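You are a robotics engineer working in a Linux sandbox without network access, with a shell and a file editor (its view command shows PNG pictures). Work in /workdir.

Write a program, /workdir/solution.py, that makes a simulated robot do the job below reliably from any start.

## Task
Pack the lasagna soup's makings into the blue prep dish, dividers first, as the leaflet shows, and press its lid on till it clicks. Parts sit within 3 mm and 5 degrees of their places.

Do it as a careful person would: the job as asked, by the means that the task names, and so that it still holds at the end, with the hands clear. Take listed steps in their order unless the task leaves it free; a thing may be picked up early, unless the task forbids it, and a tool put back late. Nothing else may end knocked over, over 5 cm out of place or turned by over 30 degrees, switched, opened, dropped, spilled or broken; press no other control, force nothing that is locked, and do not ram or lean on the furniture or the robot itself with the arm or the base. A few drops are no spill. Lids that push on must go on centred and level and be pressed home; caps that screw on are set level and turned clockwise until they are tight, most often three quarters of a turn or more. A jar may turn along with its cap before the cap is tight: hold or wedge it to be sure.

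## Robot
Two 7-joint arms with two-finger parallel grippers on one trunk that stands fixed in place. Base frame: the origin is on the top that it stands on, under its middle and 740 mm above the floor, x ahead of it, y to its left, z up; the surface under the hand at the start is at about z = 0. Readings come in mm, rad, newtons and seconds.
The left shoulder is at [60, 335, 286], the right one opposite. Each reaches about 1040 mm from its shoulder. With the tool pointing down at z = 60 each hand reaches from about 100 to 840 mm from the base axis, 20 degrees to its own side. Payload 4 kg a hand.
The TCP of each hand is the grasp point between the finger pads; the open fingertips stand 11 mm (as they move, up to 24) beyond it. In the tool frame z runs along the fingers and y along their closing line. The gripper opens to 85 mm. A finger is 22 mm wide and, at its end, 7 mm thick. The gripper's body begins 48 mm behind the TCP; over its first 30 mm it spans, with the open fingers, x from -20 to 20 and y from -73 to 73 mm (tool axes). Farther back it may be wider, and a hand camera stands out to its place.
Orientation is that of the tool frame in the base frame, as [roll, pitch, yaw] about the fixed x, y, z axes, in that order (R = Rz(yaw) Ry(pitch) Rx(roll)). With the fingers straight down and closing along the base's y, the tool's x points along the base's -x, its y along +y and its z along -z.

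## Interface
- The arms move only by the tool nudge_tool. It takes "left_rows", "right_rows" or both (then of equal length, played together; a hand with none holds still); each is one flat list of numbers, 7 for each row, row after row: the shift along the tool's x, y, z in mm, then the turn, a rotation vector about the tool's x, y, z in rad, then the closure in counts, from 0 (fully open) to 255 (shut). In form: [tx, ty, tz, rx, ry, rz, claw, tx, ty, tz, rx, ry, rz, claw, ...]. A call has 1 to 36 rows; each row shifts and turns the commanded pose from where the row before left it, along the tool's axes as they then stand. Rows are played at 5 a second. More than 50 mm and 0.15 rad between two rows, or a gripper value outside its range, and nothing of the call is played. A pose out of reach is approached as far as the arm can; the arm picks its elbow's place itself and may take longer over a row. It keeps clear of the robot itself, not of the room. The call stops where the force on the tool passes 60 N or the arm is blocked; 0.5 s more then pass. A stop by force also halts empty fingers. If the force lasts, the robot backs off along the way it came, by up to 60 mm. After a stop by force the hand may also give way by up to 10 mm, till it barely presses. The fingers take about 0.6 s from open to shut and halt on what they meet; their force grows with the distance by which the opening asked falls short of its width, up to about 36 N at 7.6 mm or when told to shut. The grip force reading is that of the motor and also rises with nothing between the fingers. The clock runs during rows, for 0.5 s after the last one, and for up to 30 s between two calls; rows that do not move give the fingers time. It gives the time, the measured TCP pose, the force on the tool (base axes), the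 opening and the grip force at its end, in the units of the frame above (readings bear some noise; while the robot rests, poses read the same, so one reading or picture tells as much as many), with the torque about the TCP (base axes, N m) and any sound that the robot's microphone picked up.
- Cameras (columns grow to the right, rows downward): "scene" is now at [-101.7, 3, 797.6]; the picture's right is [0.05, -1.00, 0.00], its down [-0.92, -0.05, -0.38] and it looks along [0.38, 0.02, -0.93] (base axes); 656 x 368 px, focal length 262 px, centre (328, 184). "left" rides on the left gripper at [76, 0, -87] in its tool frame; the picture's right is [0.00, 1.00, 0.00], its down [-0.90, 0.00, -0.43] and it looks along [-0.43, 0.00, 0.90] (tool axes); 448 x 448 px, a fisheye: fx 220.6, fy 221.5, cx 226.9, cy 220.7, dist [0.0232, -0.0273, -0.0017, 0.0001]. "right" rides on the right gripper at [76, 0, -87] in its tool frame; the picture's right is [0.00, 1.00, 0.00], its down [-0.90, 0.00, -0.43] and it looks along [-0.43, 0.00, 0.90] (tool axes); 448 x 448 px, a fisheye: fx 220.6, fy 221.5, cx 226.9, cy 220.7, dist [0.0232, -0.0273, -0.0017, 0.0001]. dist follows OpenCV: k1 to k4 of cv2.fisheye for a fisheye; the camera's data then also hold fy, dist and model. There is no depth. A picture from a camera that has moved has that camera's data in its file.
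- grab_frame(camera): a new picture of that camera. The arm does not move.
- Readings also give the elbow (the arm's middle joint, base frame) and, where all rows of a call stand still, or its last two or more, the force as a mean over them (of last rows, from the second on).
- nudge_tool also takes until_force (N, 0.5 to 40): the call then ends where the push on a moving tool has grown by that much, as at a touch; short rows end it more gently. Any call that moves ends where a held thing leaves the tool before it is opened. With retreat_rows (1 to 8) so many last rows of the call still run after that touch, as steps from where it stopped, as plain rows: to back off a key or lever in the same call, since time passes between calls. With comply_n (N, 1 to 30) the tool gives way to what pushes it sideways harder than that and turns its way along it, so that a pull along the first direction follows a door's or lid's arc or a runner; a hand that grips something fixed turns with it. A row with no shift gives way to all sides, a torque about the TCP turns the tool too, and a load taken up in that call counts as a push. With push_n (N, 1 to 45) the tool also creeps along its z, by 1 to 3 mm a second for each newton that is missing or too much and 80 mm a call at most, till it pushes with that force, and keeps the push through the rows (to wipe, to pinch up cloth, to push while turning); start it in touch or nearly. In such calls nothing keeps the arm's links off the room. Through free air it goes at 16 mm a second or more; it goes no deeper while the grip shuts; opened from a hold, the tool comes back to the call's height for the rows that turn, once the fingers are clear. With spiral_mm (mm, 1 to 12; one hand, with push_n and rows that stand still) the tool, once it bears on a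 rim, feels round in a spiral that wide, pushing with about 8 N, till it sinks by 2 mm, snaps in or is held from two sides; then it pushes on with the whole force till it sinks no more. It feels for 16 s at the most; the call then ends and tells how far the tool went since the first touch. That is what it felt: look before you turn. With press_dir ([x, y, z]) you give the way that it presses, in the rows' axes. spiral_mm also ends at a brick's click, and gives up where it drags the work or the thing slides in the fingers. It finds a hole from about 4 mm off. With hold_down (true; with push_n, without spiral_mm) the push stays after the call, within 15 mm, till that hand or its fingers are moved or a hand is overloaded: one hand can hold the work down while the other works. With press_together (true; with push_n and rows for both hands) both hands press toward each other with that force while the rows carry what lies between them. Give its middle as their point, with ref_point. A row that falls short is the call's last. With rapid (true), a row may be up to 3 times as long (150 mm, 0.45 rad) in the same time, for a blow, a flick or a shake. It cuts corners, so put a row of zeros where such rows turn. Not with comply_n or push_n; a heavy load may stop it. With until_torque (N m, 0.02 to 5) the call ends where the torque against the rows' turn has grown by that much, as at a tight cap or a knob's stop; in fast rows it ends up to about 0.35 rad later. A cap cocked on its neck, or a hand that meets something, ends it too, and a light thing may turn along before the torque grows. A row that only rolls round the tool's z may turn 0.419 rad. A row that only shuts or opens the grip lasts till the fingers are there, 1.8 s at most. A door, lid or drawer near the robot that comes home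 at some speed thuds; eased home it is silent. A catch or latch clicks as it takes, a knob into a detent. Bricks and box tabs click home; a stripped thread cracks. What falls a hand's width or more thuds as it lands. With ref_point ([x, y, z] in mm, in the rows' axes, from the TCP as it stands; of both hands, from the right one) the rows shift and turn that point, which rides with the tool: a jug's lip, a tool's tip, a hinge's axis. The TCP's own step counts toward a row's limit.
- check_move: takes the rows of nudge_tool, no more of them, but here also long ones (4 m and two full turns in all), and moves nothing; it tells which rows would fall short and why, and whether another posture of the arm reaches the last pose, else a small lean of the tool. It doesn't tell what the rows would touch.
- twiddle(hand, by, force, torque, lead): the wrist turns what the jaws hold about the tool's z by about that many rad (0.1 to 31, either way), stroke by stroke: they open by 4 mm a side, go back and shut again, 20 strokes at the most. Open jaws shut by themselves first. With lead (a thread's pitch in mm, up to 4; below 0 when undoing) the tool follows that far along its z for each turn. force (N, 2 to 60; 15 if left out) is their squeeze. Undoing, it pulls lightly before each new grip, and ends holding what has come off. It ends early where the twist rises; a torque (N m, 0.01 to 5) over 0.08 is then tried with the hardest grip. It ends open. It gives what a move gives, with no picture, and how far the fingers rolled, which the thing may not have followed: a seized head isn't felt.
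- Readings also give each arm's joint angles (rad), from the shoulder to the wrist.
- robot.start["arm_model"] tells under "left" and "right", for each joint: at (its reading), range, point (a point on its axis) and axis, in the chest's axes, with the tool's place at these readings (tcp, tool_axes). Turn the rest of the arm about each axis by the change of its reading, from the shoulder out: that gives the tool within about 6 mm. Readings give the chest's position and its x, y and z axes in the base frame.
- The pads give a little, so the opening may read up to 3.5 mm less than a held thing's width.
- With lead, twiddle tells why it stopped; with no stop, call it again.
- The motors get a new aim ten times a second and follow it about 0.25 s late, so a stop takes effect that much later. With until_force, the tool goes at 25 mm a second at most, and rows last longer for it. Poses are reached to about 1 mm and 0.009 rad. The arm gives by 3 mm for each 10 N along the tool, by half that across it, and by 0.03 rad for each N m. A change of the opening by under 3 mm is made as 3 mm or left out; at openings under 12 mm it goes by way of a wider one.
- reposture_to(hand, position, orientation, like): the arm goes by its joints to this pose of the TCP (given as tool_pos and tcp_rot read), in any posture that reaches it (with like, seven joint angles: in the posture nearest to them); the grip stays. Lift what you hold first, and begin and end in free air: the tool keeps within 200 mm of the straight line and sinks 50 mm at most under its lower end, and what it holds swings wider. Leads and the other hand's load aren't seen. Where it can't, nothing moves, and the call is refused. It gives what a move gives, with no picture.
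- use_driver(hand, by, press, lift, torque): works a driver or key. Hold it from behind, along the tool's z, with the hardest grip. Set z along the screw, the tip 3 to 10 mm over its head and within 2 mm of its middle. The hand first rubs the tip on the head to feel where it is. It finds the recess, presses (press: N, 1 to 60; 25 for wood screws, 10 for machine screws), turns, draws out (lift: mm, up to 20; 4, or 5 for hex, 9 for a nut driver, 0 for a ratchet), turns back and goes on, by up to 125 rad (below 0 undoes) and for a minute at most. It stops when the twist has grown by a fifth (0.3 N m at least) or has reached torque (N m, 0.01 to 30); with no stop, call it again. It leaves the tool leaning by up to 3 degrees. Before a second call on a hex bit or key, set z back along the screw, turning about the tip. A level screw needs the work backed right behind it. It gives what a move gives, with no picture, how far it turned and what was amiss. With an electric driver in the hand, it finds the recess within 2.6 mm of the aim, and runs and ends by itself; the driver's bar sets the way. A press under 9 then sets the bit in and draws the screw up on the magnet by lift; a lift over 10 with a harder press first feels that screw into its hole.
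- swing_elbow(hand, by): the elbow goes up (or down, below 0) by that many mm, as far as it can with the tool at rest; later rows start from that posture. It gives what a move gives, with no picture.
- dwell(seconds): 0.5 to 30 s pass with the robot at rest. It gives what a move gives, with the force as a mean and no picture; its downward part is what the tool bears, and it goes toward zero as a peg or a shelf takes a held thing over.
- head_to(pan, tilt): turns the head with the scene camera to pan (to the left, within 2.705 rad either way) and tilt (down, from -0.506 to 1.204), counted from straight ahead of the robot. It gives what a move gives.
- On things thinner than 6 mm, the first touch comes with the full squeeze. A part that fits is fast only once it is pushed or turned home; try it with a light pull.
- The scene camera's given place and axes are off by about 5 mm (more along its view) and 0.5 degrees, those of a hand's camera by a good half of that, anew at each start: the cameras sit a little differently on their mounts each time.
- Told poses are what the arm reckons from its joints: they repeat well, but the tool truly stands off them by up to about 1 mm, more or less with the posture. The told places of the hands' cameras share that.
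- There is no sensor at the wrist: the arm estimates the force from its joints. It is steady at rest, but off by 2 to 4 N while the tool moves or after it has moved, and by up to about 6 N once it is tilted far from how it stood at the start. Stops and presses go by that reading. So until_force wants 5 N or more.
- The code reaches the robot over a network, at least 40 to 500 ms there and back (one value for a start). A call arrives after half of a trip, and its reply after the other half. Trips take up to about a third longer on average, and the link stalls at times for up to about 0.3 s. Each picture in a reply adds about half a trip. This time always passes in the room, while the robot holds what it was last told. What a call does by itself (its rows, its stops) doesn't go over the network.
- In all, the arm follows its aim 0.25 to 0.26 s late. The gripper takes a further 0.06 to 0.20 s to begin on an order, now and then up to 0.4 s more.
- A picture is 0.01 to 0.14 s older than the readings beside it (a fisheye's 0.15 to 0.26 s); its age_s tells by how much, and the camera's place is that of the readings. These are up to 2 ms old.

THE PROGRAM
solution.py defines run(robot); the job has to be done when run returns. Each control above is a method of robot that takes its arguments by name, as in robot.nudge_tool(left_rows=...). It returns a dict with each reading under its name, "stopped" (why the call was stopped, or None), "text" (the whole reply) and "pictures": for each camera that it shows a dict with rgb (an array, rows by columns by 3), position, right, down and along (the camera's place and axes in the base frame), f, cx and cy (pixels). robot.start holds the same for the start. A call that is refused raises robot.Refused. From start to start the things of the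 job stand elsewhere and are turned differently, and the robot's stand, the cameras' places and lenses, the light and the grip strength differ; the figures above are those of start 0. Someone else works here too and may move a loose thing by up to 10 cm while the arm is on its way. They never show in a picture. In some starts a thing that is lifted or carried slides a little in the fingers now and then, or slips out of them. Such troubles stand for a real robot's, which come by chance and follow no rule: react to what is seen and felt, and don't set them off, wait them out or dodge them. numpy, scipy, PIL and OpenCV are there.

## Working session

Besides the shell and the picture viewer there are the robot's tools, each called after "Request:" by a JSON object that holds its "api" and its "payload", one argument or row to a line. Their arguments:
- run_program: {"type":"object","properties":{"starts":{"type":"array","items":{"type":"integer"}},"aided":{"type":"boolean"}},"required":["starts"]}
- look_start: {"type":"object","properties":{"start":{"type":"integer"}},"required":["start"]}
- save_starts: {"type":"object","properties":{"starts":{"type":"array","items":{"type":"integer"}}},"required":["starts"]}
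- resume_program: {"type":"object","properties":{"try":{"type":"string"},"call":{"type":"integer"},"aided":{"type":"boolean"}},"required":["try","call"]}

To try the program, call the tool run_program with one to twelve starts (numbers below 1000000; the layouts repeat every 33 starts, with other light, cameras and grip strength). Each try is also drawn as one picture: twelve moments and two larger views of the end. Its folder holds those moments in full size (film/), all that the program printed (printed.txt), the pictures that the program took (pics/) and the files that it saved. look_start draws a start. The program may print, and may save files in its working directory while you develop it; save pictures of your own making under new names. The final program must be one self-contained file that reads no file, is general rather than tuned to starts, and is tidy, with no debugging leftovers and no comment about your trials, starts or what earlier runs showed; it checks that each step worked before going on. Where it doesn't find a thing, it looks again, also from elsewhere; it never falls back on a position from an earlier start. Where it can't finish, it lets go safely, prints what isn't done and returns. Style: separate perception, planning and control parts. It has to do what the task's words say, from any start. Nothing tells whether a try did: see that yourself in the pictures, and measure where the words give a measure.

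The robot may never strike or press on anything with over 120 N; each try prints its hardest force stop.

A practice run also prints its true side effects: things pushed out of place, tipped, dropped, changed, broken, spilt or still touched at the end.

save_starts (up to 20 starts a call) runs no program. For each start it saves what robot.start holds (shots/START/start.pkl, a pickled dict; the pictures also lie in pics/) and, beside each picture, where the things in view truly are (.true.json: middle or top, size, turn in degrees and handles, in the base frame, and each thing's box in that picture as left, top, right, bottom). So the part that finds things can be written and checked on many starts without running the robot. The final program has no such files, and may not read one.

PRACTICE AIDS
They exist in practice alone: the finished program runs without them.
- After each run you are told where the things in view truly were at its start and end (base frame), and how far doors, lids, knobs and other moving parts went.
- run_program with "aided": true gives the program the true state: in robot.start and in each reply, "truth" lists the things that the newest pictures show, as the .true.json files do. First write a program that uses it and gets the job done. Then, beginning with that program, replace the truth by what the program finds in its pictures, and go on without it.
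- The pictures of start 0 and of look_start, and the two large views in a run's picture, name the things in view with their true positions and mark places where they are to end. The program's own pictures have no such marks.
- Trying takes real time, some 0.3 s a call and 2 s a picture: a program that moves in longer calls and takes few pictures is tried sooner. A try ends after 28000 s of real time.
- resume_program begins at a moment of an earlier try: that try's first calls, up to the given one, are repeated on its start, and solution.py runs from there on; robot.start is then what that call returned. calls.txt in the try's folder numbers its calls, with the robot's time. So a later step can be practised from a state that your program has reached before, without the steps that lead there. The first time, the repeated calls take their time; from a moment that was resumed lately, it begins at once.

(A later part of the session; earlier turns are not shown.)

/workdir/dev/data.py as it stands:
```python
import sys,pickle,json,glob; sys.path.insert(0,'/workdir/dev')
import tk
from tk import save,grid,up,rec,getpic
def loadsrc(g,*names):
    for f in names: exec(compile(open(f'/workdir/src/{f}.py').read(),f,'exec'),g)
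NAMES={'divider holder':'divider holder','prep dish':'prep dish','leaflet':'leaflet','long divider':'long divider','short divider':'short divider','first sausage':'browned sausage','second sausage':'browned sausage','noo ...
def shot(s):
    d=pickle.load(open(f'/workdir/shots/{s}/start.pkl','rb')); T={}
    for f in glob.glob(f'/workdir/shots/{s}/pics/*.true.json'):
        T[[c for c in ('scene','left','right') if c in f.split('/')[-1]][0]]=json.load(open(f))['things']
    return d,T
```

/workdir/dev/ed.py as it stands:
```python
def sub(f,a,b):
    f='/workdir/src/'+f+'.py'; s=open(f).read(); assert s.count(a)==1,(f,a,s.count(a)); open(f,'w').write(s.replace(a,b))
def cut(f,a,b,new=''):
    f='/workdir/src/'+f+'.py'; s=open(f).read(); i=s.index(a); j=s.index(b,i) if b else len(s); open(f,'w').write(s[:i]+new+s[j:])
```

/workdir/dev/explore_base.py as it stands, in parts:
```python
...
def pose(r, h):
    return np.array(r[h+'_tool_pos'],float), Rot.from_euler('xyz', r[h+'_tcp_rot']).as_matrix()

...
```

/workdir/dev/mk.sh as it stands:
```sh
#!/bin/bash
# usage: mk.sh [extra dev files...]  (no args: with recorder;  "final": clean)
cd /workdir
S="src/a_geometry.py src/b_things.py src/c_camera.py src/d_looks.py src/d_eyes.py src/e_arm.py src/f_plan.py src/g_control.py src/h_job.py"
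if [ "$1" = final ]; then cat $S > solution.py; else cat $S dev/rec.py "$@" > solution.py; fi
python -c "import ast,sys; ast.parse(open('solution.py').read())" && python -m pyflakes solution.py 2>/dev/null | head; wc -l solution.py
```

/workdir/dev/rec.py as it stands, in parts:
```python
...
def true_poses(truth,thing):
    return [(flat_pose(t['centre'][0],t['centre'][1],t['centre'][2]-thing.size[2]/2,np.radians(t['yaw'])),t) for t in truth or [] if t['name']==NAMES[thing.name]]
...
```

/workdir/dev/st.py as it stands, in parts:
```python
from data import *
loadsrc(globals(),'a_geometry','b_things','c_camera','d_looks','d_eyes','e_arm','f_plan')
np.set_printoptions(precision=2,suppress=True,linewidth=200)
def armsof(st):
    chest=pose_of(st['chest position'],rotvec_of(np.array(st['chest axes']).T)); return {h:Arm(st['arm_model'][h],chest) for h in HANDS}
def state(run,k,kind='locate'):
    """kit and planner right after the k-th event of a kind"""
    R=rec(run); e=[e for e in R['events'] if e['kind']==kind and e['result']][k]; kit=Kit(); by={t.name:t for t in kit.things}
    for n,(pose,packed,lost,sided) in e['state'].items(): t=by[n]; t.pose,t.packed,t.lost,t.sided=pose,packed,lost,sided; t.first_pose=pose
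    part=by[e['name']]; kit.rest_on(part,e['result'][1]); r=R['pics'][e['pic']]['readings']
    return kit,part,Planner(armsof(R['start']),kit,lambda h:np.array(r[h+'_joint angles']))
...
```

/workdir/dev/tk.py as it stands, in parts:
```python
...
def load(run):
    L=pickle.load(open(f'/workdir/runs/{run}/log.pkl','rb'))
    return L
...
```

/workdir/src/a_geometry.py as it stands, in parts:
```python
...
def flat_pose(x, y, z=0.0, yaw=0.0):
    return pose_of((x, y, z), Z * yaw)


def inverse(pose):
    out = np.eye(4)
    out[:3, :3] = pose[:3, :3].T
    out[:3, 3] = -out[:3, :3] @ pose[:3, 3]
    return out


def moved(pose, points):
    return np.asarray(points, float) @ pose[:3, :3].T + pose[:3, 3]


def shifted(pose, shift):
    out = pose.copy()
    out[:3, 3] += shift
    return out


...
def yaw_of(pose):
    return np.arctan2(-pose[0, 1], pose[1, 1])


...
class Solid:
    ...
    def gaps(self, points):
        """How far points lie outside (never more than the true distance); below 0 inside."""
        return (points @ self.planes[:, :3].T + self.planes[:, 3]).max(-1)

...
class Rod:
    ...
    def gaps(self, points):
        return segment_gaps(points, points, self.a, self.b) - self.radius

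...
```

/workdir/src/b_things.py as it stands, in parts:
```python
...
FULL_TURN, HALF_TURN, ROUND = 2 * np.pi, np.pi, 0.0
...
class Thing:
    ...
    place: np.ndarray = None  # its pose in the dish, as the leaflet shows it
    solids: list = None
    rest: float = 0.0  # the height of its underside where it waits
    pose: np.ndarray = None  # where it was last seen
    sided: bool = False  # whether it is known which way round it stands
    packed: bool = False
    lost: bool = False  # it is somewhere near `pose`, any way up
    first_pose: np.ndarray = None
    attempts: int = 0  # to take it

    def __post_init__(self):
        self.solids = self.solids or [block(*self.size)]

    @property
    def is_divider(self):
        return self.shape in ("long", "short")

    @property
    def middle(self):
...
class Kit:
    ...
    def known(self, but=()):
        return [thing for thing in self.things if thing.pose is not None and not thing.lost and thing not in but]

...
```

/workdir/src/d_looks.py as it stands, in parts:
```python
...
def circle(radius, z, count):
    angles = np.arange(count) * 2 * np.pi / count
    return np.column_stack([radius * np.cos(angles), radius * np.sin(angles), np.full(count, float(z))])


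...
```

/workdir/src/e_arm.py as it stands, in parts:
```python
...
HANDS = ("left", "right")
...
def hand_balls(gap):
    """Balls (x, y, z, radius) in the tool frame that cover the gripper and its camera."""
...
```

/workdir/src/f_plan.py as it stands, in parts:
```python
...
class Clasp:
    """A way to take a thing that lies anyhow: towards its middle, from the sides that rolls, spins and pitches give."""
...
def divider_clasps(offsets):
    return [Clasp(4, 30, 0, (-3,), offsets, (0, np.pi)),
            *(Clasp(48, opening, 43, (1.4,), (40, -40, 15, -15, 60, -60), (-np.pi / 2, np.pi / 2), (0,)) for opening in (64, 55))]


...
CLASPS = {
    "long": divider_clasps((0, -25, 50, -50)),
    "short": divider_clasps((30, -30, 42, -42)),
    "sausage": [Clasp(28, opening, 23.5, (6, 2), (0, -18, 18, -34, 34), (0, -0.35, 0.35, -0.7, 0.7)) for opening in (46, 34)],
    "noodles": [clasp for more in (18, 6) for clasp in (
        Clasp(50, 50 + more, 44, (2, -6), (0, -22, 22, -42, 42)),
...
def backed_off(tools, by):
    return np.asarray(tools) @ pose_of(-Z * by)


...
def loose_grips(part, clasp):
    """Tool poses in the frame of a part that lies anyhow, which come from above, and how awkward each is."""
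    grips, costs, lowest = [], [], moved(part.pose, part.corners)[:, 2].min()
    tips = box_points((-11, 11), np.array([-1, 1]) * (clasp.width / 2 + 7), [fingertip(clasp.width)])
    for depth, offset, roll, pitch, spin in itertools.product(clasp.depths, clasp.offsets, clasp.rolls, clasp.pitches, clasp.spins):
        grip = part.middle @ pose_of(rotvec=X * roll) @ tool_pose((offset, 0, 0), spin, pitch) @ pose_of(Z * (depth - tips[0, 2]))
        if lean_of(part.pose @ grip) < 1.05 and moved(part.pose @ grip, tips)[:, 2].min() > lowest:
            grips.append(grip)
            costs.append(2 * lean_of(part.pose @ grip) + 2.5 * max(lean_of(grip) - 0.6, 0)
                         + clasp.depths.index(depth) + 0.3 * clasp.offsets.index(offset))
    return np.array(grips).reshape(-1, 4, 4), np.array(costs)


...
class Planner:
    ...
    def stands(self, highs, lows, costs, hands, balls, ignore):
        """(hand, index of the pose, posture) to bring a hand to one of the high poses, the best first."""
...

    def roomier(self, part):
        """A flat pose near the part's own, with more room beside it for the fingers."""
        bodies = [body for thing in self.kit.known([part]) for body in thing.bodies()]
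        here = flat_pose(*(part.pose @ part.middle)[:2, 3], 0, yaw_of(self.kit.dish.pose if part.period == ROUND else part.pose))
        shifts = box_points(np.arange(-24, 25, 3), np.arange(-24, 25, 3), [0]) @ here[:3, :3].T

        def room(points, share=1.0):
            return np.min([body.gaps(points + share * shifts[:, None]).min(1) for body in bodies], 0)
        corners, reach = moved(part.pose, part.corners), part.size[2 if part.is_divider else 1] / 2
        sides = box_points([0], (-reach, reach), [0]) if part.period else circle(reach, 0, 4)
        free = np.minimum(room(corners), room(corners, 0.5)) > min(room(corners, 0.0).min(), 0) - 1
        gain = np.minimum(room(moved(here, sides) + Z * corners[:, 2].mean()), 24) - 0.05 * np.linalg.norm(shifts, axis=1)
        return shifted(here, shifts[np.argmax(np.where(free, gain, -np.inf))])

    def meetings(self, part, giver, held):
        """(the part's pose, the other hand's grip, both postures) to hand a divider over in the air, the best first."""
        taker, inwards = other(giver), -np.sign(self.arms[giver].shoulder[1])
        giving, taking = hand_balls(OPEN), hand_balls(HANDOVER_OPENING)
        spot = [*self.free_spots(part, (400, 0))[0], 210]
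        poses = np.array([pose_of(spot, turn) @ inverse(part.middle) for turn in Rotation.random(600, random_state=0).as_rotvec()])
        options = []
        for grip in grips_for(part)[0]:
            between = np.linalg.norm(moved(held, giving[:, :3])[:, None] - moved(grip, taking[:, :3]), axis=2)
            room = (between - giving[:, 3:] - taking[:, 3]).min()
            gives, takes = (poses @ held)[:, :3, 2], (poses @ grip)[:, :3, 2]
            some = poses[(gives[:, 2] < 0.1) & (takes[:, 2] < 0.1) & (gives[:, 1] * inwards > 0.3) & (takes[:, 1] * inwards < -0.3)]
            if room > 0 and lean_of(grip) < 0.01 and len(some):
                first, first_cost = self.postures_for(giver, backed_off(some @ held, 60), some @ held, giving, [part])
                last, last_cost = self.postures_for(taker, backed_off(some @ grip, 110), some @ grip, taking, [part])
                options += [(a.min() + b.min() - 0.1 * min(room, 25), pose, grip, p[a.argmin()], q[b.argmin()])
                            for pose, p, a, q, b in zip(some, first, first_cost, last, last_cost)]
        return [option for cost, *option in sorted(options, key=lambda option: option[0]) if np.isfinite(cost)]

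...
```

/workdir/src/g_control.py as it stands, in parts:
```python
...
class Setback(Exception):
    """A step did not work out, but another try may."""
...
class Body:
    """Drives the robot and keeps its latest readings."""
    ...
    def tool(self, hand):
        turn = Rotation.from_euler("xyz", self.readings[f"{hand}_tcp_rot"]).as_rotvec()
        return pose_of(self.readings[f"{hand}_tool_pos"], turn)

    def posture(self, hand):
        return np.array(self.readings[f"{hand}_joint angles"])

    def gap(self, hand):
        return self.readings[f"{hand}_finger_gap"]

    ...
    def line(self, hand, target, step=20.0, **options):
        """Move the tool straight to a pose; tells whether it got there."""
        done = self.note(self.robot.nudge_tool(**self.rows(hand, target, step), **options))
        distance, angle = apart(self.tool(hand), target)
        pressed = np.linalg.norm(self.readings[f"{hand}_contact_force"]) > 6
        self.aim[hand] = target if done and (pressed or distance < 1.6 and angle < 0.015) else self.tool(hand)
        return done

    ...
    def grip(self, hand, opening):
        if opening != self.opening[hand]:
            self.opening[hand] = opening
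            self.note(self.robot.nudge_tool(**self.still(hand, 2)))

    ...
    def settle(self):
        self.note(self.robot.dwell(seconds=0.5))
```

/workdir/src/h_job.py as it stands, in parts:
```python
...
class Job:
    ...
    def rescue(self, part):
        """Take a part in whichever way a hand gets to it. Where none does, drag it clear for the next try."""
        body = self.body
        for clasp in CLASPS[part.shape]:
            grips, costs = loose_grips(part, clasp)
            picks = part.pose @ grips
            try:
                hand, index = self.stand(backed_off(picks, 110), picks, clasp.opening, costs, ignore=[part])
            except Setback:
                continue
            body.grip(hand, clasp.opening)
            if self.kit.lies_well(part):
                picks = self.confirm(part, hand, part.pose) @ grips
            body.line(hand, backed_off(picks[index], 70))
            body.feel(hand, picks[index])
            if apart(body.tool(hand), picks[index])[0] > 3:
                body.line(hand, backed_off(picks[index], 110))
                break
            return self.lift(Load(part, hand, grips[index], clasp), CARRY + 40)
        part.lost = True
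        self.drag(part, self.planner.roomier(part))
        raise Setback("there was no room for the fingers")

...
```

```bash
cd /workdir/dev; cat > lm.py <<'EOF'
from st import *
R=rec(sys.argv[1]); name=sys.argv[2]; last=None; arms=armsof(R['start'])
for i,(n,kw,r) in enumerate(R['calls']):
    for t in r.get('truth',[]):
        if t['name']==name:
            s=(t['centre'],t['yaw'])
            if s!=last: print(i+1,n,s)
            last=s
a,b=map(int,sys.argv[3:5]) if len(sys.argv)>3 else (0,0)
for i,(n,kw,r) in list(enumerate(R['calls']))[a:b]:
    if 'refused' in r or 'left_tool_pos' not in r: print(i+1,n); continue
    print(i+1,n,[k for k in kw][:2],*[f"{np.round(r[h+'_tool_pos'])} {np.round(r[h+'_tcp_rot'],2)} g{r[h+'_finger_gap']:.0f} F{np.linalg.norm(r[h+'_contact_force']):.0f} |" for h in HANDS],r['stopped'] or '',r.get('heard',''))
EOF
python lm.py 042_start41 leaflet; cat ../src/d_eyes.py
```

```text
1 reposture_to ([615.0, -83.0, 133.0], -83.0)
236 nudge_tool ([622.0, -81.0, 133.0], -81.0)

# ======================================================================================================
# Perception: finding and measuring the things
# ======================================================================================================

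MOUNT = pose_of((76.3, 0, -87.3), -Y * 0.445) @ flat_pose(0, 0, 0, np.pi / 2)  # a hand's camera in the tool frame


def pad_outline(gap):
    """The edges of the finger pads that a hand's camera sees, in the tool frame."""
    side, tip = gap / 2, fingertip(gap)
    lines = np.array([((11, 1.2, -34), (11, 1.2, -3)), ((11, 7.5, -12), (11, 7.5, -34)), ((9, 0, 0), (-8, 0, 0)),
                      ((-11, 0, -4), (-11, 0, -33)), ((11, 6.5, -37.5), (11, 2.5, -37.5))]) + [0, side, tip]
    pieces = [resample(line, 1.0, False) for line in (*lines, *lines[:, ::-1] * [1, -1, 1])]
    return [Stroke(*map(np.vstack, zip(*pieces)), darkness, 0.12)]


def measure_mount(picture, gap):
    """Where a hand's camera really sits on its tool, going by the fingers in its picture."""
    view = View(picture, shifted(tool_pose((300, 0, 300)) @ MOUNT, 0))
    pads = inverse(MOUNT)

    def outline(_):
        return [replace(stroke, points=moved(pads, stroke.points), directions=stroke.directions @ pads[:3, :3].T)
                for stroke in pad_outline(gap)]
    fit = fit_outline([view], outline, view.pose, (2, 2, 3, 0.003, 0.003, 0.003), (14, 10, 6, 3, 2, 2))
    return MOUNT @ inverse(fit.pose) @ view.pose if fit.support > 0.4 else MOUNT


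LIKELY = {"leaflet": 0.5, "dish": 0.4, "holder": 0.62, "long": 0.45, "short": 0.5, "sausage": 0.5,
          "noodles": 0.5, "onion": 0.58, "spinach": 0.5, "lid": 0.4}  # the least score of a pattern that is there
SUPPORTED = 0.6  # the least share of an outline that lies on edges where the thing is there
GLIMPSED = 0.45  # the same in the dish's shade, behind the lid or in a hand
LID_EDGES = [block(229, 4, SKIRT, y=y) for y in (-82.5, 82.5)] + [block(4, 169, SKIRT, x=x) for x in (-112.5, 112.5)]


def around(pose, reach):
    return pose[:2, 3] + np.array([[-reach], [reach]])


def dip(profile, places, at):
    """How far a profile lies under its surroundings near a place."""
    lows = ndimage.uniform_filter1d(profile, 3)[np.abs(places - at) <= 3.5]
    sides = [np.median(profile[np.abs(places - at - way * 9) <= 4]) for way in (-1, 1)]
    return min(sides) - lows.min()


class Eyes:
    """Takes pictures and keeps the poses of the things up to date."""

    def __init__(self, body, kit, pictures):
        self.body, self.kit = body, kit
        self.mounts = {hand: measure_mount(pictures[hand], body.gap(hand)) for hand in HANDS}
        self.first_views = [self.view(camera, pictures[camera]) for camera in ("scene", *HANDS)]

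    def look(self, camera):
        return self.view(camera, self.body.picture(camera))

    def view(self, camera, picture):
        parts = list(TRUNK[:1] if camera == "scene" else TRUNK)
        for hand, arm in self.body.arms.items():
            tool, joints = self.body.tool(hand), arm.forward(self.body.posture(hand))[1][0]
            parts += [arm.pedestal, *(Rod(*link) for link in links(joints)[:2 if hand == camera else 3])]
            if hand == camera:
                parts += [solid.at(tool) for solid in gripper_solids(min(self.body.gap(hand), OPEN))]
            else:
                parts += [Rod(joints[6], moved(tool, -70 * Z), 50), Solid(box_points((-25, 105), (-70, 70), (-170, -20))).at(tool)]
        if camera == "scene":
            return View(picture, None, parts)
        return View(picture, self.body.tool(camera) @ self.mounts[camera], parts, self.body.tool(camera))

    def blockers(self, thing, load=None):
        """The bodies that may hide a thing. The leaflet is known only roughly, and its print looks like the things."""
        kit, bodies = self.kit, []
        for near in kit.known([thing, kit.holder, kit.lid, load and load.part]):
            if near is kit.leaflet:
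                bodies.append(Backdrop(Solid(moved(near.pose, near.corners[:, None] + circle(22, 0, 4)).reshape(-1, 3))))
            elif thing is not kit.dish if near.packed else near.shape != thing.shape:
                bodies += near.bodies()
        if load and load.part is not thing:
            held = self.body.tool(load.hand) @ inverse(load.grip)
            bodies += [solid.at(held) for solid in (LID_EDGES if load.part is kit.lid else load.part.solids)]
        return bodies

    def backdrops(self, part):
        """What a part may be mistaken for: its twin and the leaflet."""
        return [Backdrop(body) for near in self.kit.known([part]) if near.shape == part.shape for body in near.bodies()] \
            + [body for body in self.blockers(part) if isinstance(body, Backdrop)]

    def candidates(self, thing, view, area, load=None, height=None):
        """(score, pose) for the places in an area at which a thing seems to stand, the likeliest first."""
        step = 8 if thing is self.kit.leaflet else 4 if np.ptp(area, axis=0).max() > 400 else 2.5
        period = FULL_TURN if thing.shape == "short" else HALF_TURN if thing is self.kit.dish else thing.period
        count = max(int(period * max(thing.size) / step / 3.2), 1)
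        turns = [flat_pose(0, 0, thing.rest if height is None else height, period * k / count) for k in range(count)]
        return scan([view], PATTERNS[thing.shape], turns, area, step, [view.covered(self.blockers(thing, load), 0.0)])

    def fit(self, thing, view, guess, blockers=(), loose=4.0, float_by=1.5, outlines=OUTLINES):
        """The thing's outline, fitted level and at about the height of the guess."""
        turn = 3 * loose / max(thing.size) if thing.period else 0
        reach = np.clip(1.2 * view.pixels(loose), 3, 10)
        starts = [guess @ pose_of(X * along) for along in ((0, -5, 5) if thing.is_divider and loose > 3 else [0])]
        fits = [fit_outline([view], outlines[thing.shape], start, (loose, loose, 0.3 if thing.is_divider else float_by, 0, 0, turn),
                            (reach, reach * 0.7, 3, 2), blockers) for start in starts]
        fit = max(fits, key=lambda fit: fit.support)
        return replace(fit, pose=at_height(fit.pose, guess[2, 3])) if abs(fit.pose[2, 3] - guess[2, 3]) < 2.5 else fit

    def search(self, things, views):
        """Look for things all over the table; tells whether all were found."""
        kit, found = self.kit, []
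        for thing in things:
            taken = [twin.pose for twin in kit.twins(thing) if twin in found]
            options = [(score * (1 if view is views[0] else 0.9), pose, view) for view in views
                       for score, pose in self.candidates(thing, view, TABLE)
                       if score > LIKELY[thing.shape] and all(apart(pose, place)[0] > 30 for place in taken)]
            if options:
                _, pose, view = max(options, key=lambda option: option[0])
                kit.note(thing, self.fit(thing, view, pose, (), 25.0, 0.02).pose if thing is kit.leaflet else pose)
                found.append(thing)
        return len(found) == len(things)

    def follow(self, thing, view, load=None):
        """Measure a thing anew, near where it was seen; tells whether it is there."""
        blockers, last = self.blockers(thing, load), thing.pose
        if thing is self.kit.dish:
            fits = [self.fit(thing, view, last, blockers)]
            if fits[0].support < 0.93:
                fits += [self.fit(thing, view, pose, blockers, 8)
                         for score, pose in self.candidates(thing, view, around(last, 130), load)[:2] if score > 0.2]
            fits = sorted([fit for fit in fits if fit.seen > 0.15], key=lambda fit: -fit.support)
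        else:
            poses = [pose for score, pose in self.candidates(thing, view, around(last, 130), load) if score > LIKELY[thing.shape]]
            fits = sorted([self.fit(thing, view, pose, blockers) for pose in poses], key=lambda fit: apart(fit.pose, last)[0])
        poses = [fit.pose for fit in fits if fit.support > (GLIMPSED if load and load.part is self.kit.lid else SUPPORTED)]
        if not poses:
            return False
        self.kit.note(thing, poses[0])
        for twin in self.kit.twins(thing):
            others = [pose for pose in (*poses, twin.pose, last) if pose is not None and apart(pose, thing.pose)[0] > 24]
            twin.pose = others[0] if others else None
        return True

    def orient(self, thing, view):
        """Settle which way round a thing stands, where that matters; tells whether the picture shows it."""
        if thing.period != FULL_TURN or thing.sided and thing is self.kit.dish:
            return True
        evidence = self.ribs(view, thing.pose) / 0.3 if thing is self.kit.dish else self.notch(view, thing.pose) / 0.12
        if abs(evidence) > 1:
            thing.pose, thing.sided = thing.pose @ flat_pose(0, 0, 0, np.pi * (evidence < 0)), True
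        return abs(evidence) > 1

    def measure(self, thing, view, guess):
        """The pose of a thing that is expected at `guess`, or None."""
        fit = self.fit(thing, view, guess, self.blockers(thing), 3.0)
        return fit.pose if fit.support > SUPPORTED else None

    def measure_in_dish(self, part, view):
        """The pose of a part that lies flat at or near its place, or None."""
        goal, blockers = self.kit.goal(part), self.blockers(part)
        starts = [] if part.is_divider else [
            pose for score, pose in self.candidates(part, view, around(goal, 45), height=goal[2, 3])[:2] if score > 0.25]
        fits = [self.fit(part, view, start, blockers, 3.0, 0.02, IN_DISH_OUTLINES) for start in (goal, *starts)]
        fit = max(fits, key=lambda fit: fit.support + 0.05 * (fit is fits[0]))
        bias = self.kit.dish.pose[:3, 0] * IN_DISH_BIAS.get(part.shape, 0.0)
        return shifted(fit.pose, -bias) if fit.support > GLIMPSED and fit.seen > 0.15 else None

    def loose_candidates(self, part, views, area, step, attitudes, lifts):
        """(score, pose) for a part in each of the attitudes, with its lowest point at one of the lifts; the likeliest first."""
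        hidden = [view.covered(self.backdrops(part), 0.0) for view in views]
        count, options = int(FULL_TURN * max(part.size) / step / 3.2), []
        for attitude in attitudes:
            attitude = attitude @ inverse(part.middle)
            attitude = shifted(attitude, -Z * moved(attitude, part.corners)[:, 2].min())
            turns = [flat_pose(0, 0, lift, FULL_TURN * k / count) for lift in lifts for k in range(count)]
            options += [(score, pose @ attitude) for score, pose in scan(views, loose_pattern(part, attitude), turns, area, step, hidden)]
        return sorted(options, key=lambda option: -option[0])

    def suspects(self, part, view):
        """Places on the table at which a part may be, the likeliest first."""
        options = [(score / LIKELY[part.shape], pose) for score, pose in self.candidates(part, view, TABLE)] \
            + [(score / 0.35, pose @ part.middle) for score, pose in
               self.loose_candidates(part, [view], TABLE, 6, ATTITUDES[part.shape][:3], [6.0])]
        return [at_height(pose, 0) for score, pose in sorted(options, key=lambda option: -option[0]) if score > 0.8]

    def locate(self, part, views, spot):
        """(merit, pose) for a part that lies near a spot, any way up and on anything, going by views from several sides; or None."""
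        area, kit = around(spot, 50), self.kit
        guesses = [pose for score, pose in self.loose_candidates(part, views, area, 4, ATTITUDES[part.shape], LIFTS)[:8] if score > 0.15] \
            + [pose for view in views for score, pose in self.candidates(part, view, area)[:1] if score > LIKELY[part.shape]] \
            + [kit.goal(part)] * bool(apart(kit.goal(part), spot)[0] < 100)
        fits = [self.fit_freely(part, views, guess) for guess in guesses]
        options = [(fit.support * min(fit.seen + 0.5, 1), fit.pose) for fit in fits if kit.overlap(part, fit.pose) < 8]
        merit, pose = max(options, key=lambda option: option[0], default=(0.0, None))
        if merit < GLIMPSED:
            return None
        return merit, self.notch_side(part, views, pose) if part.is_divider else part.righted(pose)

    def fit_freely(self, part, views, guess):
        holder = self.kit.holder.bodies() if self.kit.holder.pose is not None else []
        turn = np.array([0.0 if part.shape == "sausage" else 0.3, 0.2, 0.15 if part.period else 0.0])
        return fit_outline(views, LOOSE_OUTLINES[part.shape], guess, (6, 6, 6, *turn), (10, 8, 6, 4, 3, 2, 2),
                           self.blockers(part) + self.backdrops(part) + holder, part.middle[:3, 3])

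    def notch_side(self, divider, views, pose):
        """Of the four ways round for a divider's outline, the one that has its notch where the pictures show it."""
        along, heights, cue = (CROSSING, (32, 37, 42), whiteness) if divider.shape == "long" else (0.0, (6, 11, 16), warmth)
        points = box_points((along - 9, along, along + 9), [0], heights)

        def evidence(way):
            shown = np.array([cue(sample(view.rgb, view.project(moved(way, points)))).reshape(3, -1).mean(1) for view in views])
            return (np.minimum(shown[:, 0], shown[:, 2]) - shown[:, 1]).mean() + 6 * way[2, 2]
        return max((divider.spun(pose, np.pi * axis) for axis in (0 * X, X, Y, Z)), key=evidence)

    def measure_grip(self, part, view, grip):
        """The tool's pose in the frame of the part that it holds, or None. The part may have slid between the pads."""
        guess, pivot, knob = view.tool @ inverse(grip), grip[:3, 3], part is self.kit.lid
        backdrops = self.backdrops(part)

        def fit(start, spread, reaches):
            return fit_outline([view], OUTLINES[part.shape], start, spread, reaches, backdrops, pivot)
        best = fit(guess, (2, 0.7, 0.1, 0, 0, 0.03 if knob else 0.005), (6, 4, 2, 2))
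        if best.support < 0.93 and not part.is_divider:
            starts = [guess @ pose_of(pivot - Z * drop, (0, pitch, yaw)) @ pose_of(-pivot) for drop in (0, 4)
                      for pitch in (0, -0.08, 0.08, -0.2, 0.2) for yaw in ((0, -0.06, 0.06) if knob else [0])]
            slid = max((fit(start, (2, 0.7, 3, 0.02 * knob, 0.08, 0.05 if knob else 0.005), (8, 5, 3, 2, 2)) for start in starts),
                       key=lambda fit: fit.support)
            best = slid if slid.support > best.support + 0.1 else best
        return inverse(best.pose) @ view.tool if best.support > GLIMPSED else None

    def ribs(self, view, pose):
        """How much more the side walls' ribs show at +x than at -x of the dish."""
        places, evidence = np.arange(-50, 50.1, 0.5), np.zeros(2)
        for side in (-1, 1):
            points = moved(pose, box_points(places, [side * 71.5], np.linspace(18, 44, 7))).reshape(len(places), -1, 3)
            seen = view.sees(points.reshape(-1, 3), self.blockers(self.kit.dish)).reshape(len(places), -1)
            light = brightness(sample(view.rgb, view.project(points)))
            detail = np.abs(np.median(ndimage.gaussian_filter1d(light, 2.5, axis=0, order=2), axis=1))
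            spots = [np.abs(places - way * CROSSING) < 8 for way in (1, -1)]
            if all(seen[spot].mean() > 0.8 for spot in spots):
                evidence += [detail[spot].mean() for spot in spots]
        return np.log((evidence[0] + 1e-4) / (evidence[1] + 1e-4))

    def notch(self, view, pose):
        """How much more a notch shows at +x than at -x of a divider's top."""
        places = np.arange(-50, 50.1, 0.5)
        points = moved(pose, box_points(places, (-0.7, 0, 0.7), [48]))
        profile = brightness(sample(view.rgb, view.project(points))).reshape(-1, 3).mean(1)
        return dip(profile, places, CROSSING) - dip(profile, places, -CROSSING)
```

```bash
cd /workdir/dev; python lm.py 042_start41 'dish lid' 226 242; ls ../runs/042_start41 ../runs/042_start41/film
```

```text
1 reposture_to ([418.0, -444.0, 17.0], -175.0)
233 nudge_tool ([419.0, -445.0, 17.0], -175.0)
234 nudge_tool ([418.0, -444.0, 114.0], -175.0)
235 reposture_to ([429.0, -267.0, 150.0], -131.0)
236 nudge_tool ([393.0, -271.0, 17.0], -129.0)
267 nudge_tool ([393.0, -270.0, 114.0], -129.0)
268 reposture_to ([334.0, -16.0, 115.0], -72.0)
269 dwell ([334.0, -17.0, 115.0], -72.0)
272 nudge_tool ([334.0, -17.0, 82.0], -72.0)
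276 nudge_tool ([335.0, -17.0, 68.0], -72.0)
277 nudge_tool ([334.0, -17.0, 67.0], -72.0)
227 check_move
228 dwell ['seconds'] [410. 258. 926.] [1.9  1.   1.65] g85 F5 | [ 416. -444.  135.] [-3.14  0.    0.05] g56 F1 |  
229 grab_frame
230 nudge_tool ['right_rows'] [410. 258. 926.] [1.9  1.   1.65] g85 F5 | [ 419. -445.  136.] [-3.14  0.    0.08] g56 F3 |  
231 nudge_tool ['right_rows', 'until_force'] [410. 258. 926.] [1.9  1.   1.65] g85 F5 | [ 418. -445.   37.] [-3.14  0.    0.08] g56 F2 |  
232 grab_frame
233 nudge_tool ['right_rows'] [410. 258. 926.] [1.9  1.   1.65] g85 F5 | [ 419. -445.   37.] [-3.14  0.    0.08] g34 F3 |  
234 nudge_tool ['right_rows'] [410. 258. 926.] [1.9  1.   1.65] g85 F5 | [ 418. -445.  135.] [-3.14  0.    0.08] g34 F3 |  
235 reposture_to ['hand', 'position'] [410. 258. 926.] [1.9  1.   1.65] g85 F5 | [ 429. -267.  173.] [-3.14 -0.    0.82] g34 F4 |  
236 nudge_tool ['right_rows'] [410. 258. 926.] [1.9  1.   1.65] g85 F5 | [ 430. -267.  173.] [3.14 0.   0.82] g59 F2 |  thud
237 dwell ['seconds'] [410. 258. 926.] [1.9  1.   1.65] g85 F5 | [ 429. -267.  173.] [3.14 0.   0.82] g59 F2 |  
238 nudge_tool ['right_rows'] [410. 258. 926.] [1.9  1.   1.65] g85 F5 | [ 430. -267.  173.] [3.14 0.   0.82] g0 F2 |  
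239 dwell ['seconds'] [410. 258. 926.] [1.9  1.   1.65] g85 F5 | [ 430. -267.  173.] [3.14 0.   0.82] g0 F2 |  
240 dwell ['seconds'] [410. 258. 926.] [1.9  1.   1.65] g85 F5 | [ 430. -267.  173.] [3.14 0.   0.82] g0 F2 |  
241 nudge_tool ['right_rows'] [410. 258. 926.] [1.9  1.   1.65] g85 F5 | [ 430. -267.  173.] [3.14 0.   0.82] g6 F2 |  
242 reposture_to ['hand', 'position'] [410. 258. 926.] [1.9  1.   1.65] g85 F5 | [ 390. -289.  261.] [-3.14  0.    0.53] g6 F2 |  
../runs/042_start41:
calls.txt
film
film.png
pics
printed.txt
rec.pkl
solution.py

../runs/042_start41/film:
00_0s.png
01_27s.png
02_54s.png
03_79s.png
04_97s.png
05_131s.png
06_157s.png
07_197s.png
08_237s.png
09_295s.png
10_348s.png
11_433s.png
```

```bash
cd /workdir/dev; grep -n "def circle" -A4 ../src/*.py; python - <<'EOF'
from ed import *
cut('f_plan','    def roomier(self, part):','    def meetings(',
'''    def roomier(self, part):
        """A flat pose to which a part can be dragged straight, and in which a hand gets to it; else one in the freest direction."""
        bodies = [body for thing in self.kit.known([part]) for body in thing.bodies()]
        skin = moved(part.pose, np.vstack([part.corners * [share, 1, 1] for share in np.linspace(0.1, 1, 10)]))
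        here = flat_pose(*(part.pose @ part.middle)[:2, 3], 0, yaw_of(self.kit.dish.pose if part.period == ROUND else part.pose))

        def room(shift):
            return min(body.gaps(skin + shift).min() for body in bodies)
        ways, least, freest = circle(1, 0, 16) @ here[:3, :3].T, min(room(0), 0) - 1, here
        for distance in range(8, 170, 8):
            ways = sorted([way for way in ways if room(distance * way) > least], key=lambda way: -room(distance * way))
            for clasp in CLASPS[part.shape] if ways else ():
                grips, costs = loose_grips(part, clasp)
                picks = part.pose @ grips[np.argsort(costs)[:12]]
                picks = np.reshape([shifted(pick, distance * way) for way in ways for pick in picks], (-1, 4, 4))
                for _, index, _ in self.stands(backed_off(picks, 110), picks, 0.0, HANDS, hand_balls(clasp.opening) + [0, 0, 0, 4], [part]):
                    return shifted(here, distance * ways[index * len(ways) // len(picks)])
                freest = shifted(here, distance * ways[0] / 2)
        return freest

''')
sub('f_plan','Clasp(48, opening, 43, (1.4,),','Clasp(48, opening, 43, (8, 4.5, 1.4),')
sub('f_plan','''                         + clasp.depths.index(depth) + 0.3 * clasp.offsets.index(offset))''',
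'''                         + clasp.depths.index(depth) + 0.3 * clasp.offsets.index(offset)
                         + sum(np.allclose(grip, tried) for tried in part.tried_grips))''')
sub('b_things','''    attempts: int = 0  # to take it
''','''    attempts: int = 0  # to take it
    tried_grips: tuple = ()  # those with which it was to be taken while it lay awkwardly
''')
sub('h_job','''            body.line(hand, backed_off(picks[index], 70))
''','''            part.tried_grips += (grips[index],)
            body.line(hand, backed_off(picks[index], 70))
''')
EOF
cat > st2.py <<'EOF'
from st import *
import time
for run,k in(('042_start42',0),('042_start42',2),('042_start46',0),('042_start46',2),('042_start46',4),('042_start44',0),('041_start39',0)):
    try: kit,part,P=state(run,k)
    except Exception as e: print(run,k,e); continue
    t0=time.time(); r=P.roomier(part); print(run,k,part.name,(part.pose@part.middle)[:3,3],'->',r[:2,3]-(part.pose@part.middle)[:2,3],'%.1fs'%(time.time()-t0))
EOF
python st2.py
```

```text
../src/d_looks.py:11:def circle(radius, z, count):
../src/d_looks.py-12-    angles = np.arange(count) * 2 * np.pi / count
../src/d_looks.py-13-    return np.column_stack([radius * np.cos(angles), radius * np.sin(angles), np.full(count, float(z))])
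../src/d_looks.py-14-
../src/d_looks.py-15-
042_start42 0 short divider [ 259.89 -139.19    2.  ] -> [31.41 -6.11] 4.9s
042_start42 2 short divider [ 262.01 -149.93    2.  ] -> [31.47 -5.8 ] 5.3s
042_start46 0 long divider [ 273.21 -320.36   12.36] -> [-72.97  41.62] 8.6s
042_start46 2 long divider [ 295.18 -325.73    2.  ] -> [51.69 50.12] 11.0s
042_start46 4 long divider [ 293.13 -334.3     2.  ] -> [57.19 55.94] 12.3s
042_start44 0 long divider [176.64 -56.81  37.13] -> [-0.27  8.  ] 0.6s
041_start39 0 short divider [383.8   -0.41  79.36] -> [-5.71 -5.6 ] 0.8s
```

```bash
cd /workdir/dev; python - <<'EOF'
from ed import *
cut('f_plan','        def room(shift):','            for clasp in CLASPS[part.shape] if ways',
'''        def crowding(shift, margin=2.0):
            return sum(np.maximum(margin - body.gaps(skin + shift), 0).sum() for body in bodies)
        ways, most, freest = circle(1, 0, 16) @ here[:3, :3].T, 1.1 * crowding(0) + 3, here
        for distance in range(8, 170, 8):
            ways = sorted([way for way in ways if crowding(distance * way) < most], key=lambda way: crowding(distance * way, 40))
''')
EOF
python st2.py; cat > drop.py <<'EOF'

# ---- practice only: let go of things on their way
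DROP=dict(long=.7,short=.7,sausage=.6,noodles=.7,onion=.6,spinach=.6,lid=.6)
_swing=Body.swing; _carry=Job.carry; _fetch=Job.fetch
ARMED=[None]; DONE=set(); RNG=[]
def fetch(self,part):
    _fetch(self,part)
    if not RNG: RNG.append(np.random.default_rng(int(REC.start['pictures']['scene']['rgb'].sum())))
    if part.name not in DONE:
        DONE.add(part.name)
        if RNG[0].random()<DROP[part.shape]: ARMED[0]=part
Job.fetch=fetch
def swing(self,hand,posture):
    J=REC.job
    if ARMED[0] is not None and J.load and J.load.hand==hand:
        part,ARMED[0]=ARMED[0],None; f=min(RNG[0].uniform(.55,1.03),1); q=self.posture(hand)
        _swing(self,hand,q+f*(posture-q)); o=self.opening[hand]
        self.grip(hand,min(self.gap(hand)+25,85)); self.settle(); self.grip(hand,o); self.settle()
        D=true_poses(REC.truth,J.kit.dish); c=moved(inverse(J.kit.dish.pose),self.tool(hand)[:3,3])
        print('  DROP',part.name,'at dish',c.round(),'call',len(REC.calls))
        raise Setback('induced')
    return _swing(self,hand,posture)
Body.swing=swing
EOF
cd ..; dev/mk.sh dev/drop.py; cat runs/042_start46/calls.txt | sed -n 20,34p | cut -c1-200
```

```text
042_start42 0 short divider [ 259.89 -139.19    2.  ] -> [31.41 -6.11] 4.9s
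042_start42 2 short divider [ 262.01 -149.93    2.  ] -> [31.47 -5.8 ] 5.8s
042_start46 0 long divider [ 273.21 -320.36   12.36] -> [-41.62 -72.97] 2.7s
042_start46 2 long divider [ 295.18 -325.73    2.  ] -> [ -63.49 -146.86] 6.0s
042_start46 4 long divider [ 293.13 -334.3     2.  ] -> [ -59.72 -139.78] 6.4s
042_start44 0 long divider [176.64 -56.81  37.13] -> [-0.27  8.  ] 0.6s
041_start39 0 short divider [383.8   -0.41  79.36] -> [-5.71 -5.6 ] 0.8s
2254 solution.py
20 39.9 s dwell
21 41.8 s reposture_to
22 43.5 s nudge_tool
23 44.7 s dwell
24 45.0 s grab_frame
25 48.0 s reposture_to
26 49.2 s dwell
27 49.5 s grab_frame
28 52.8 s reposture_to
29 54.1 s dwell
30 54.3 s grab_frame
31 58.9 s reposture_to
32 60.1 s dwell
33 60.4 s grab_frame
34 67.8 s reposture_to
```

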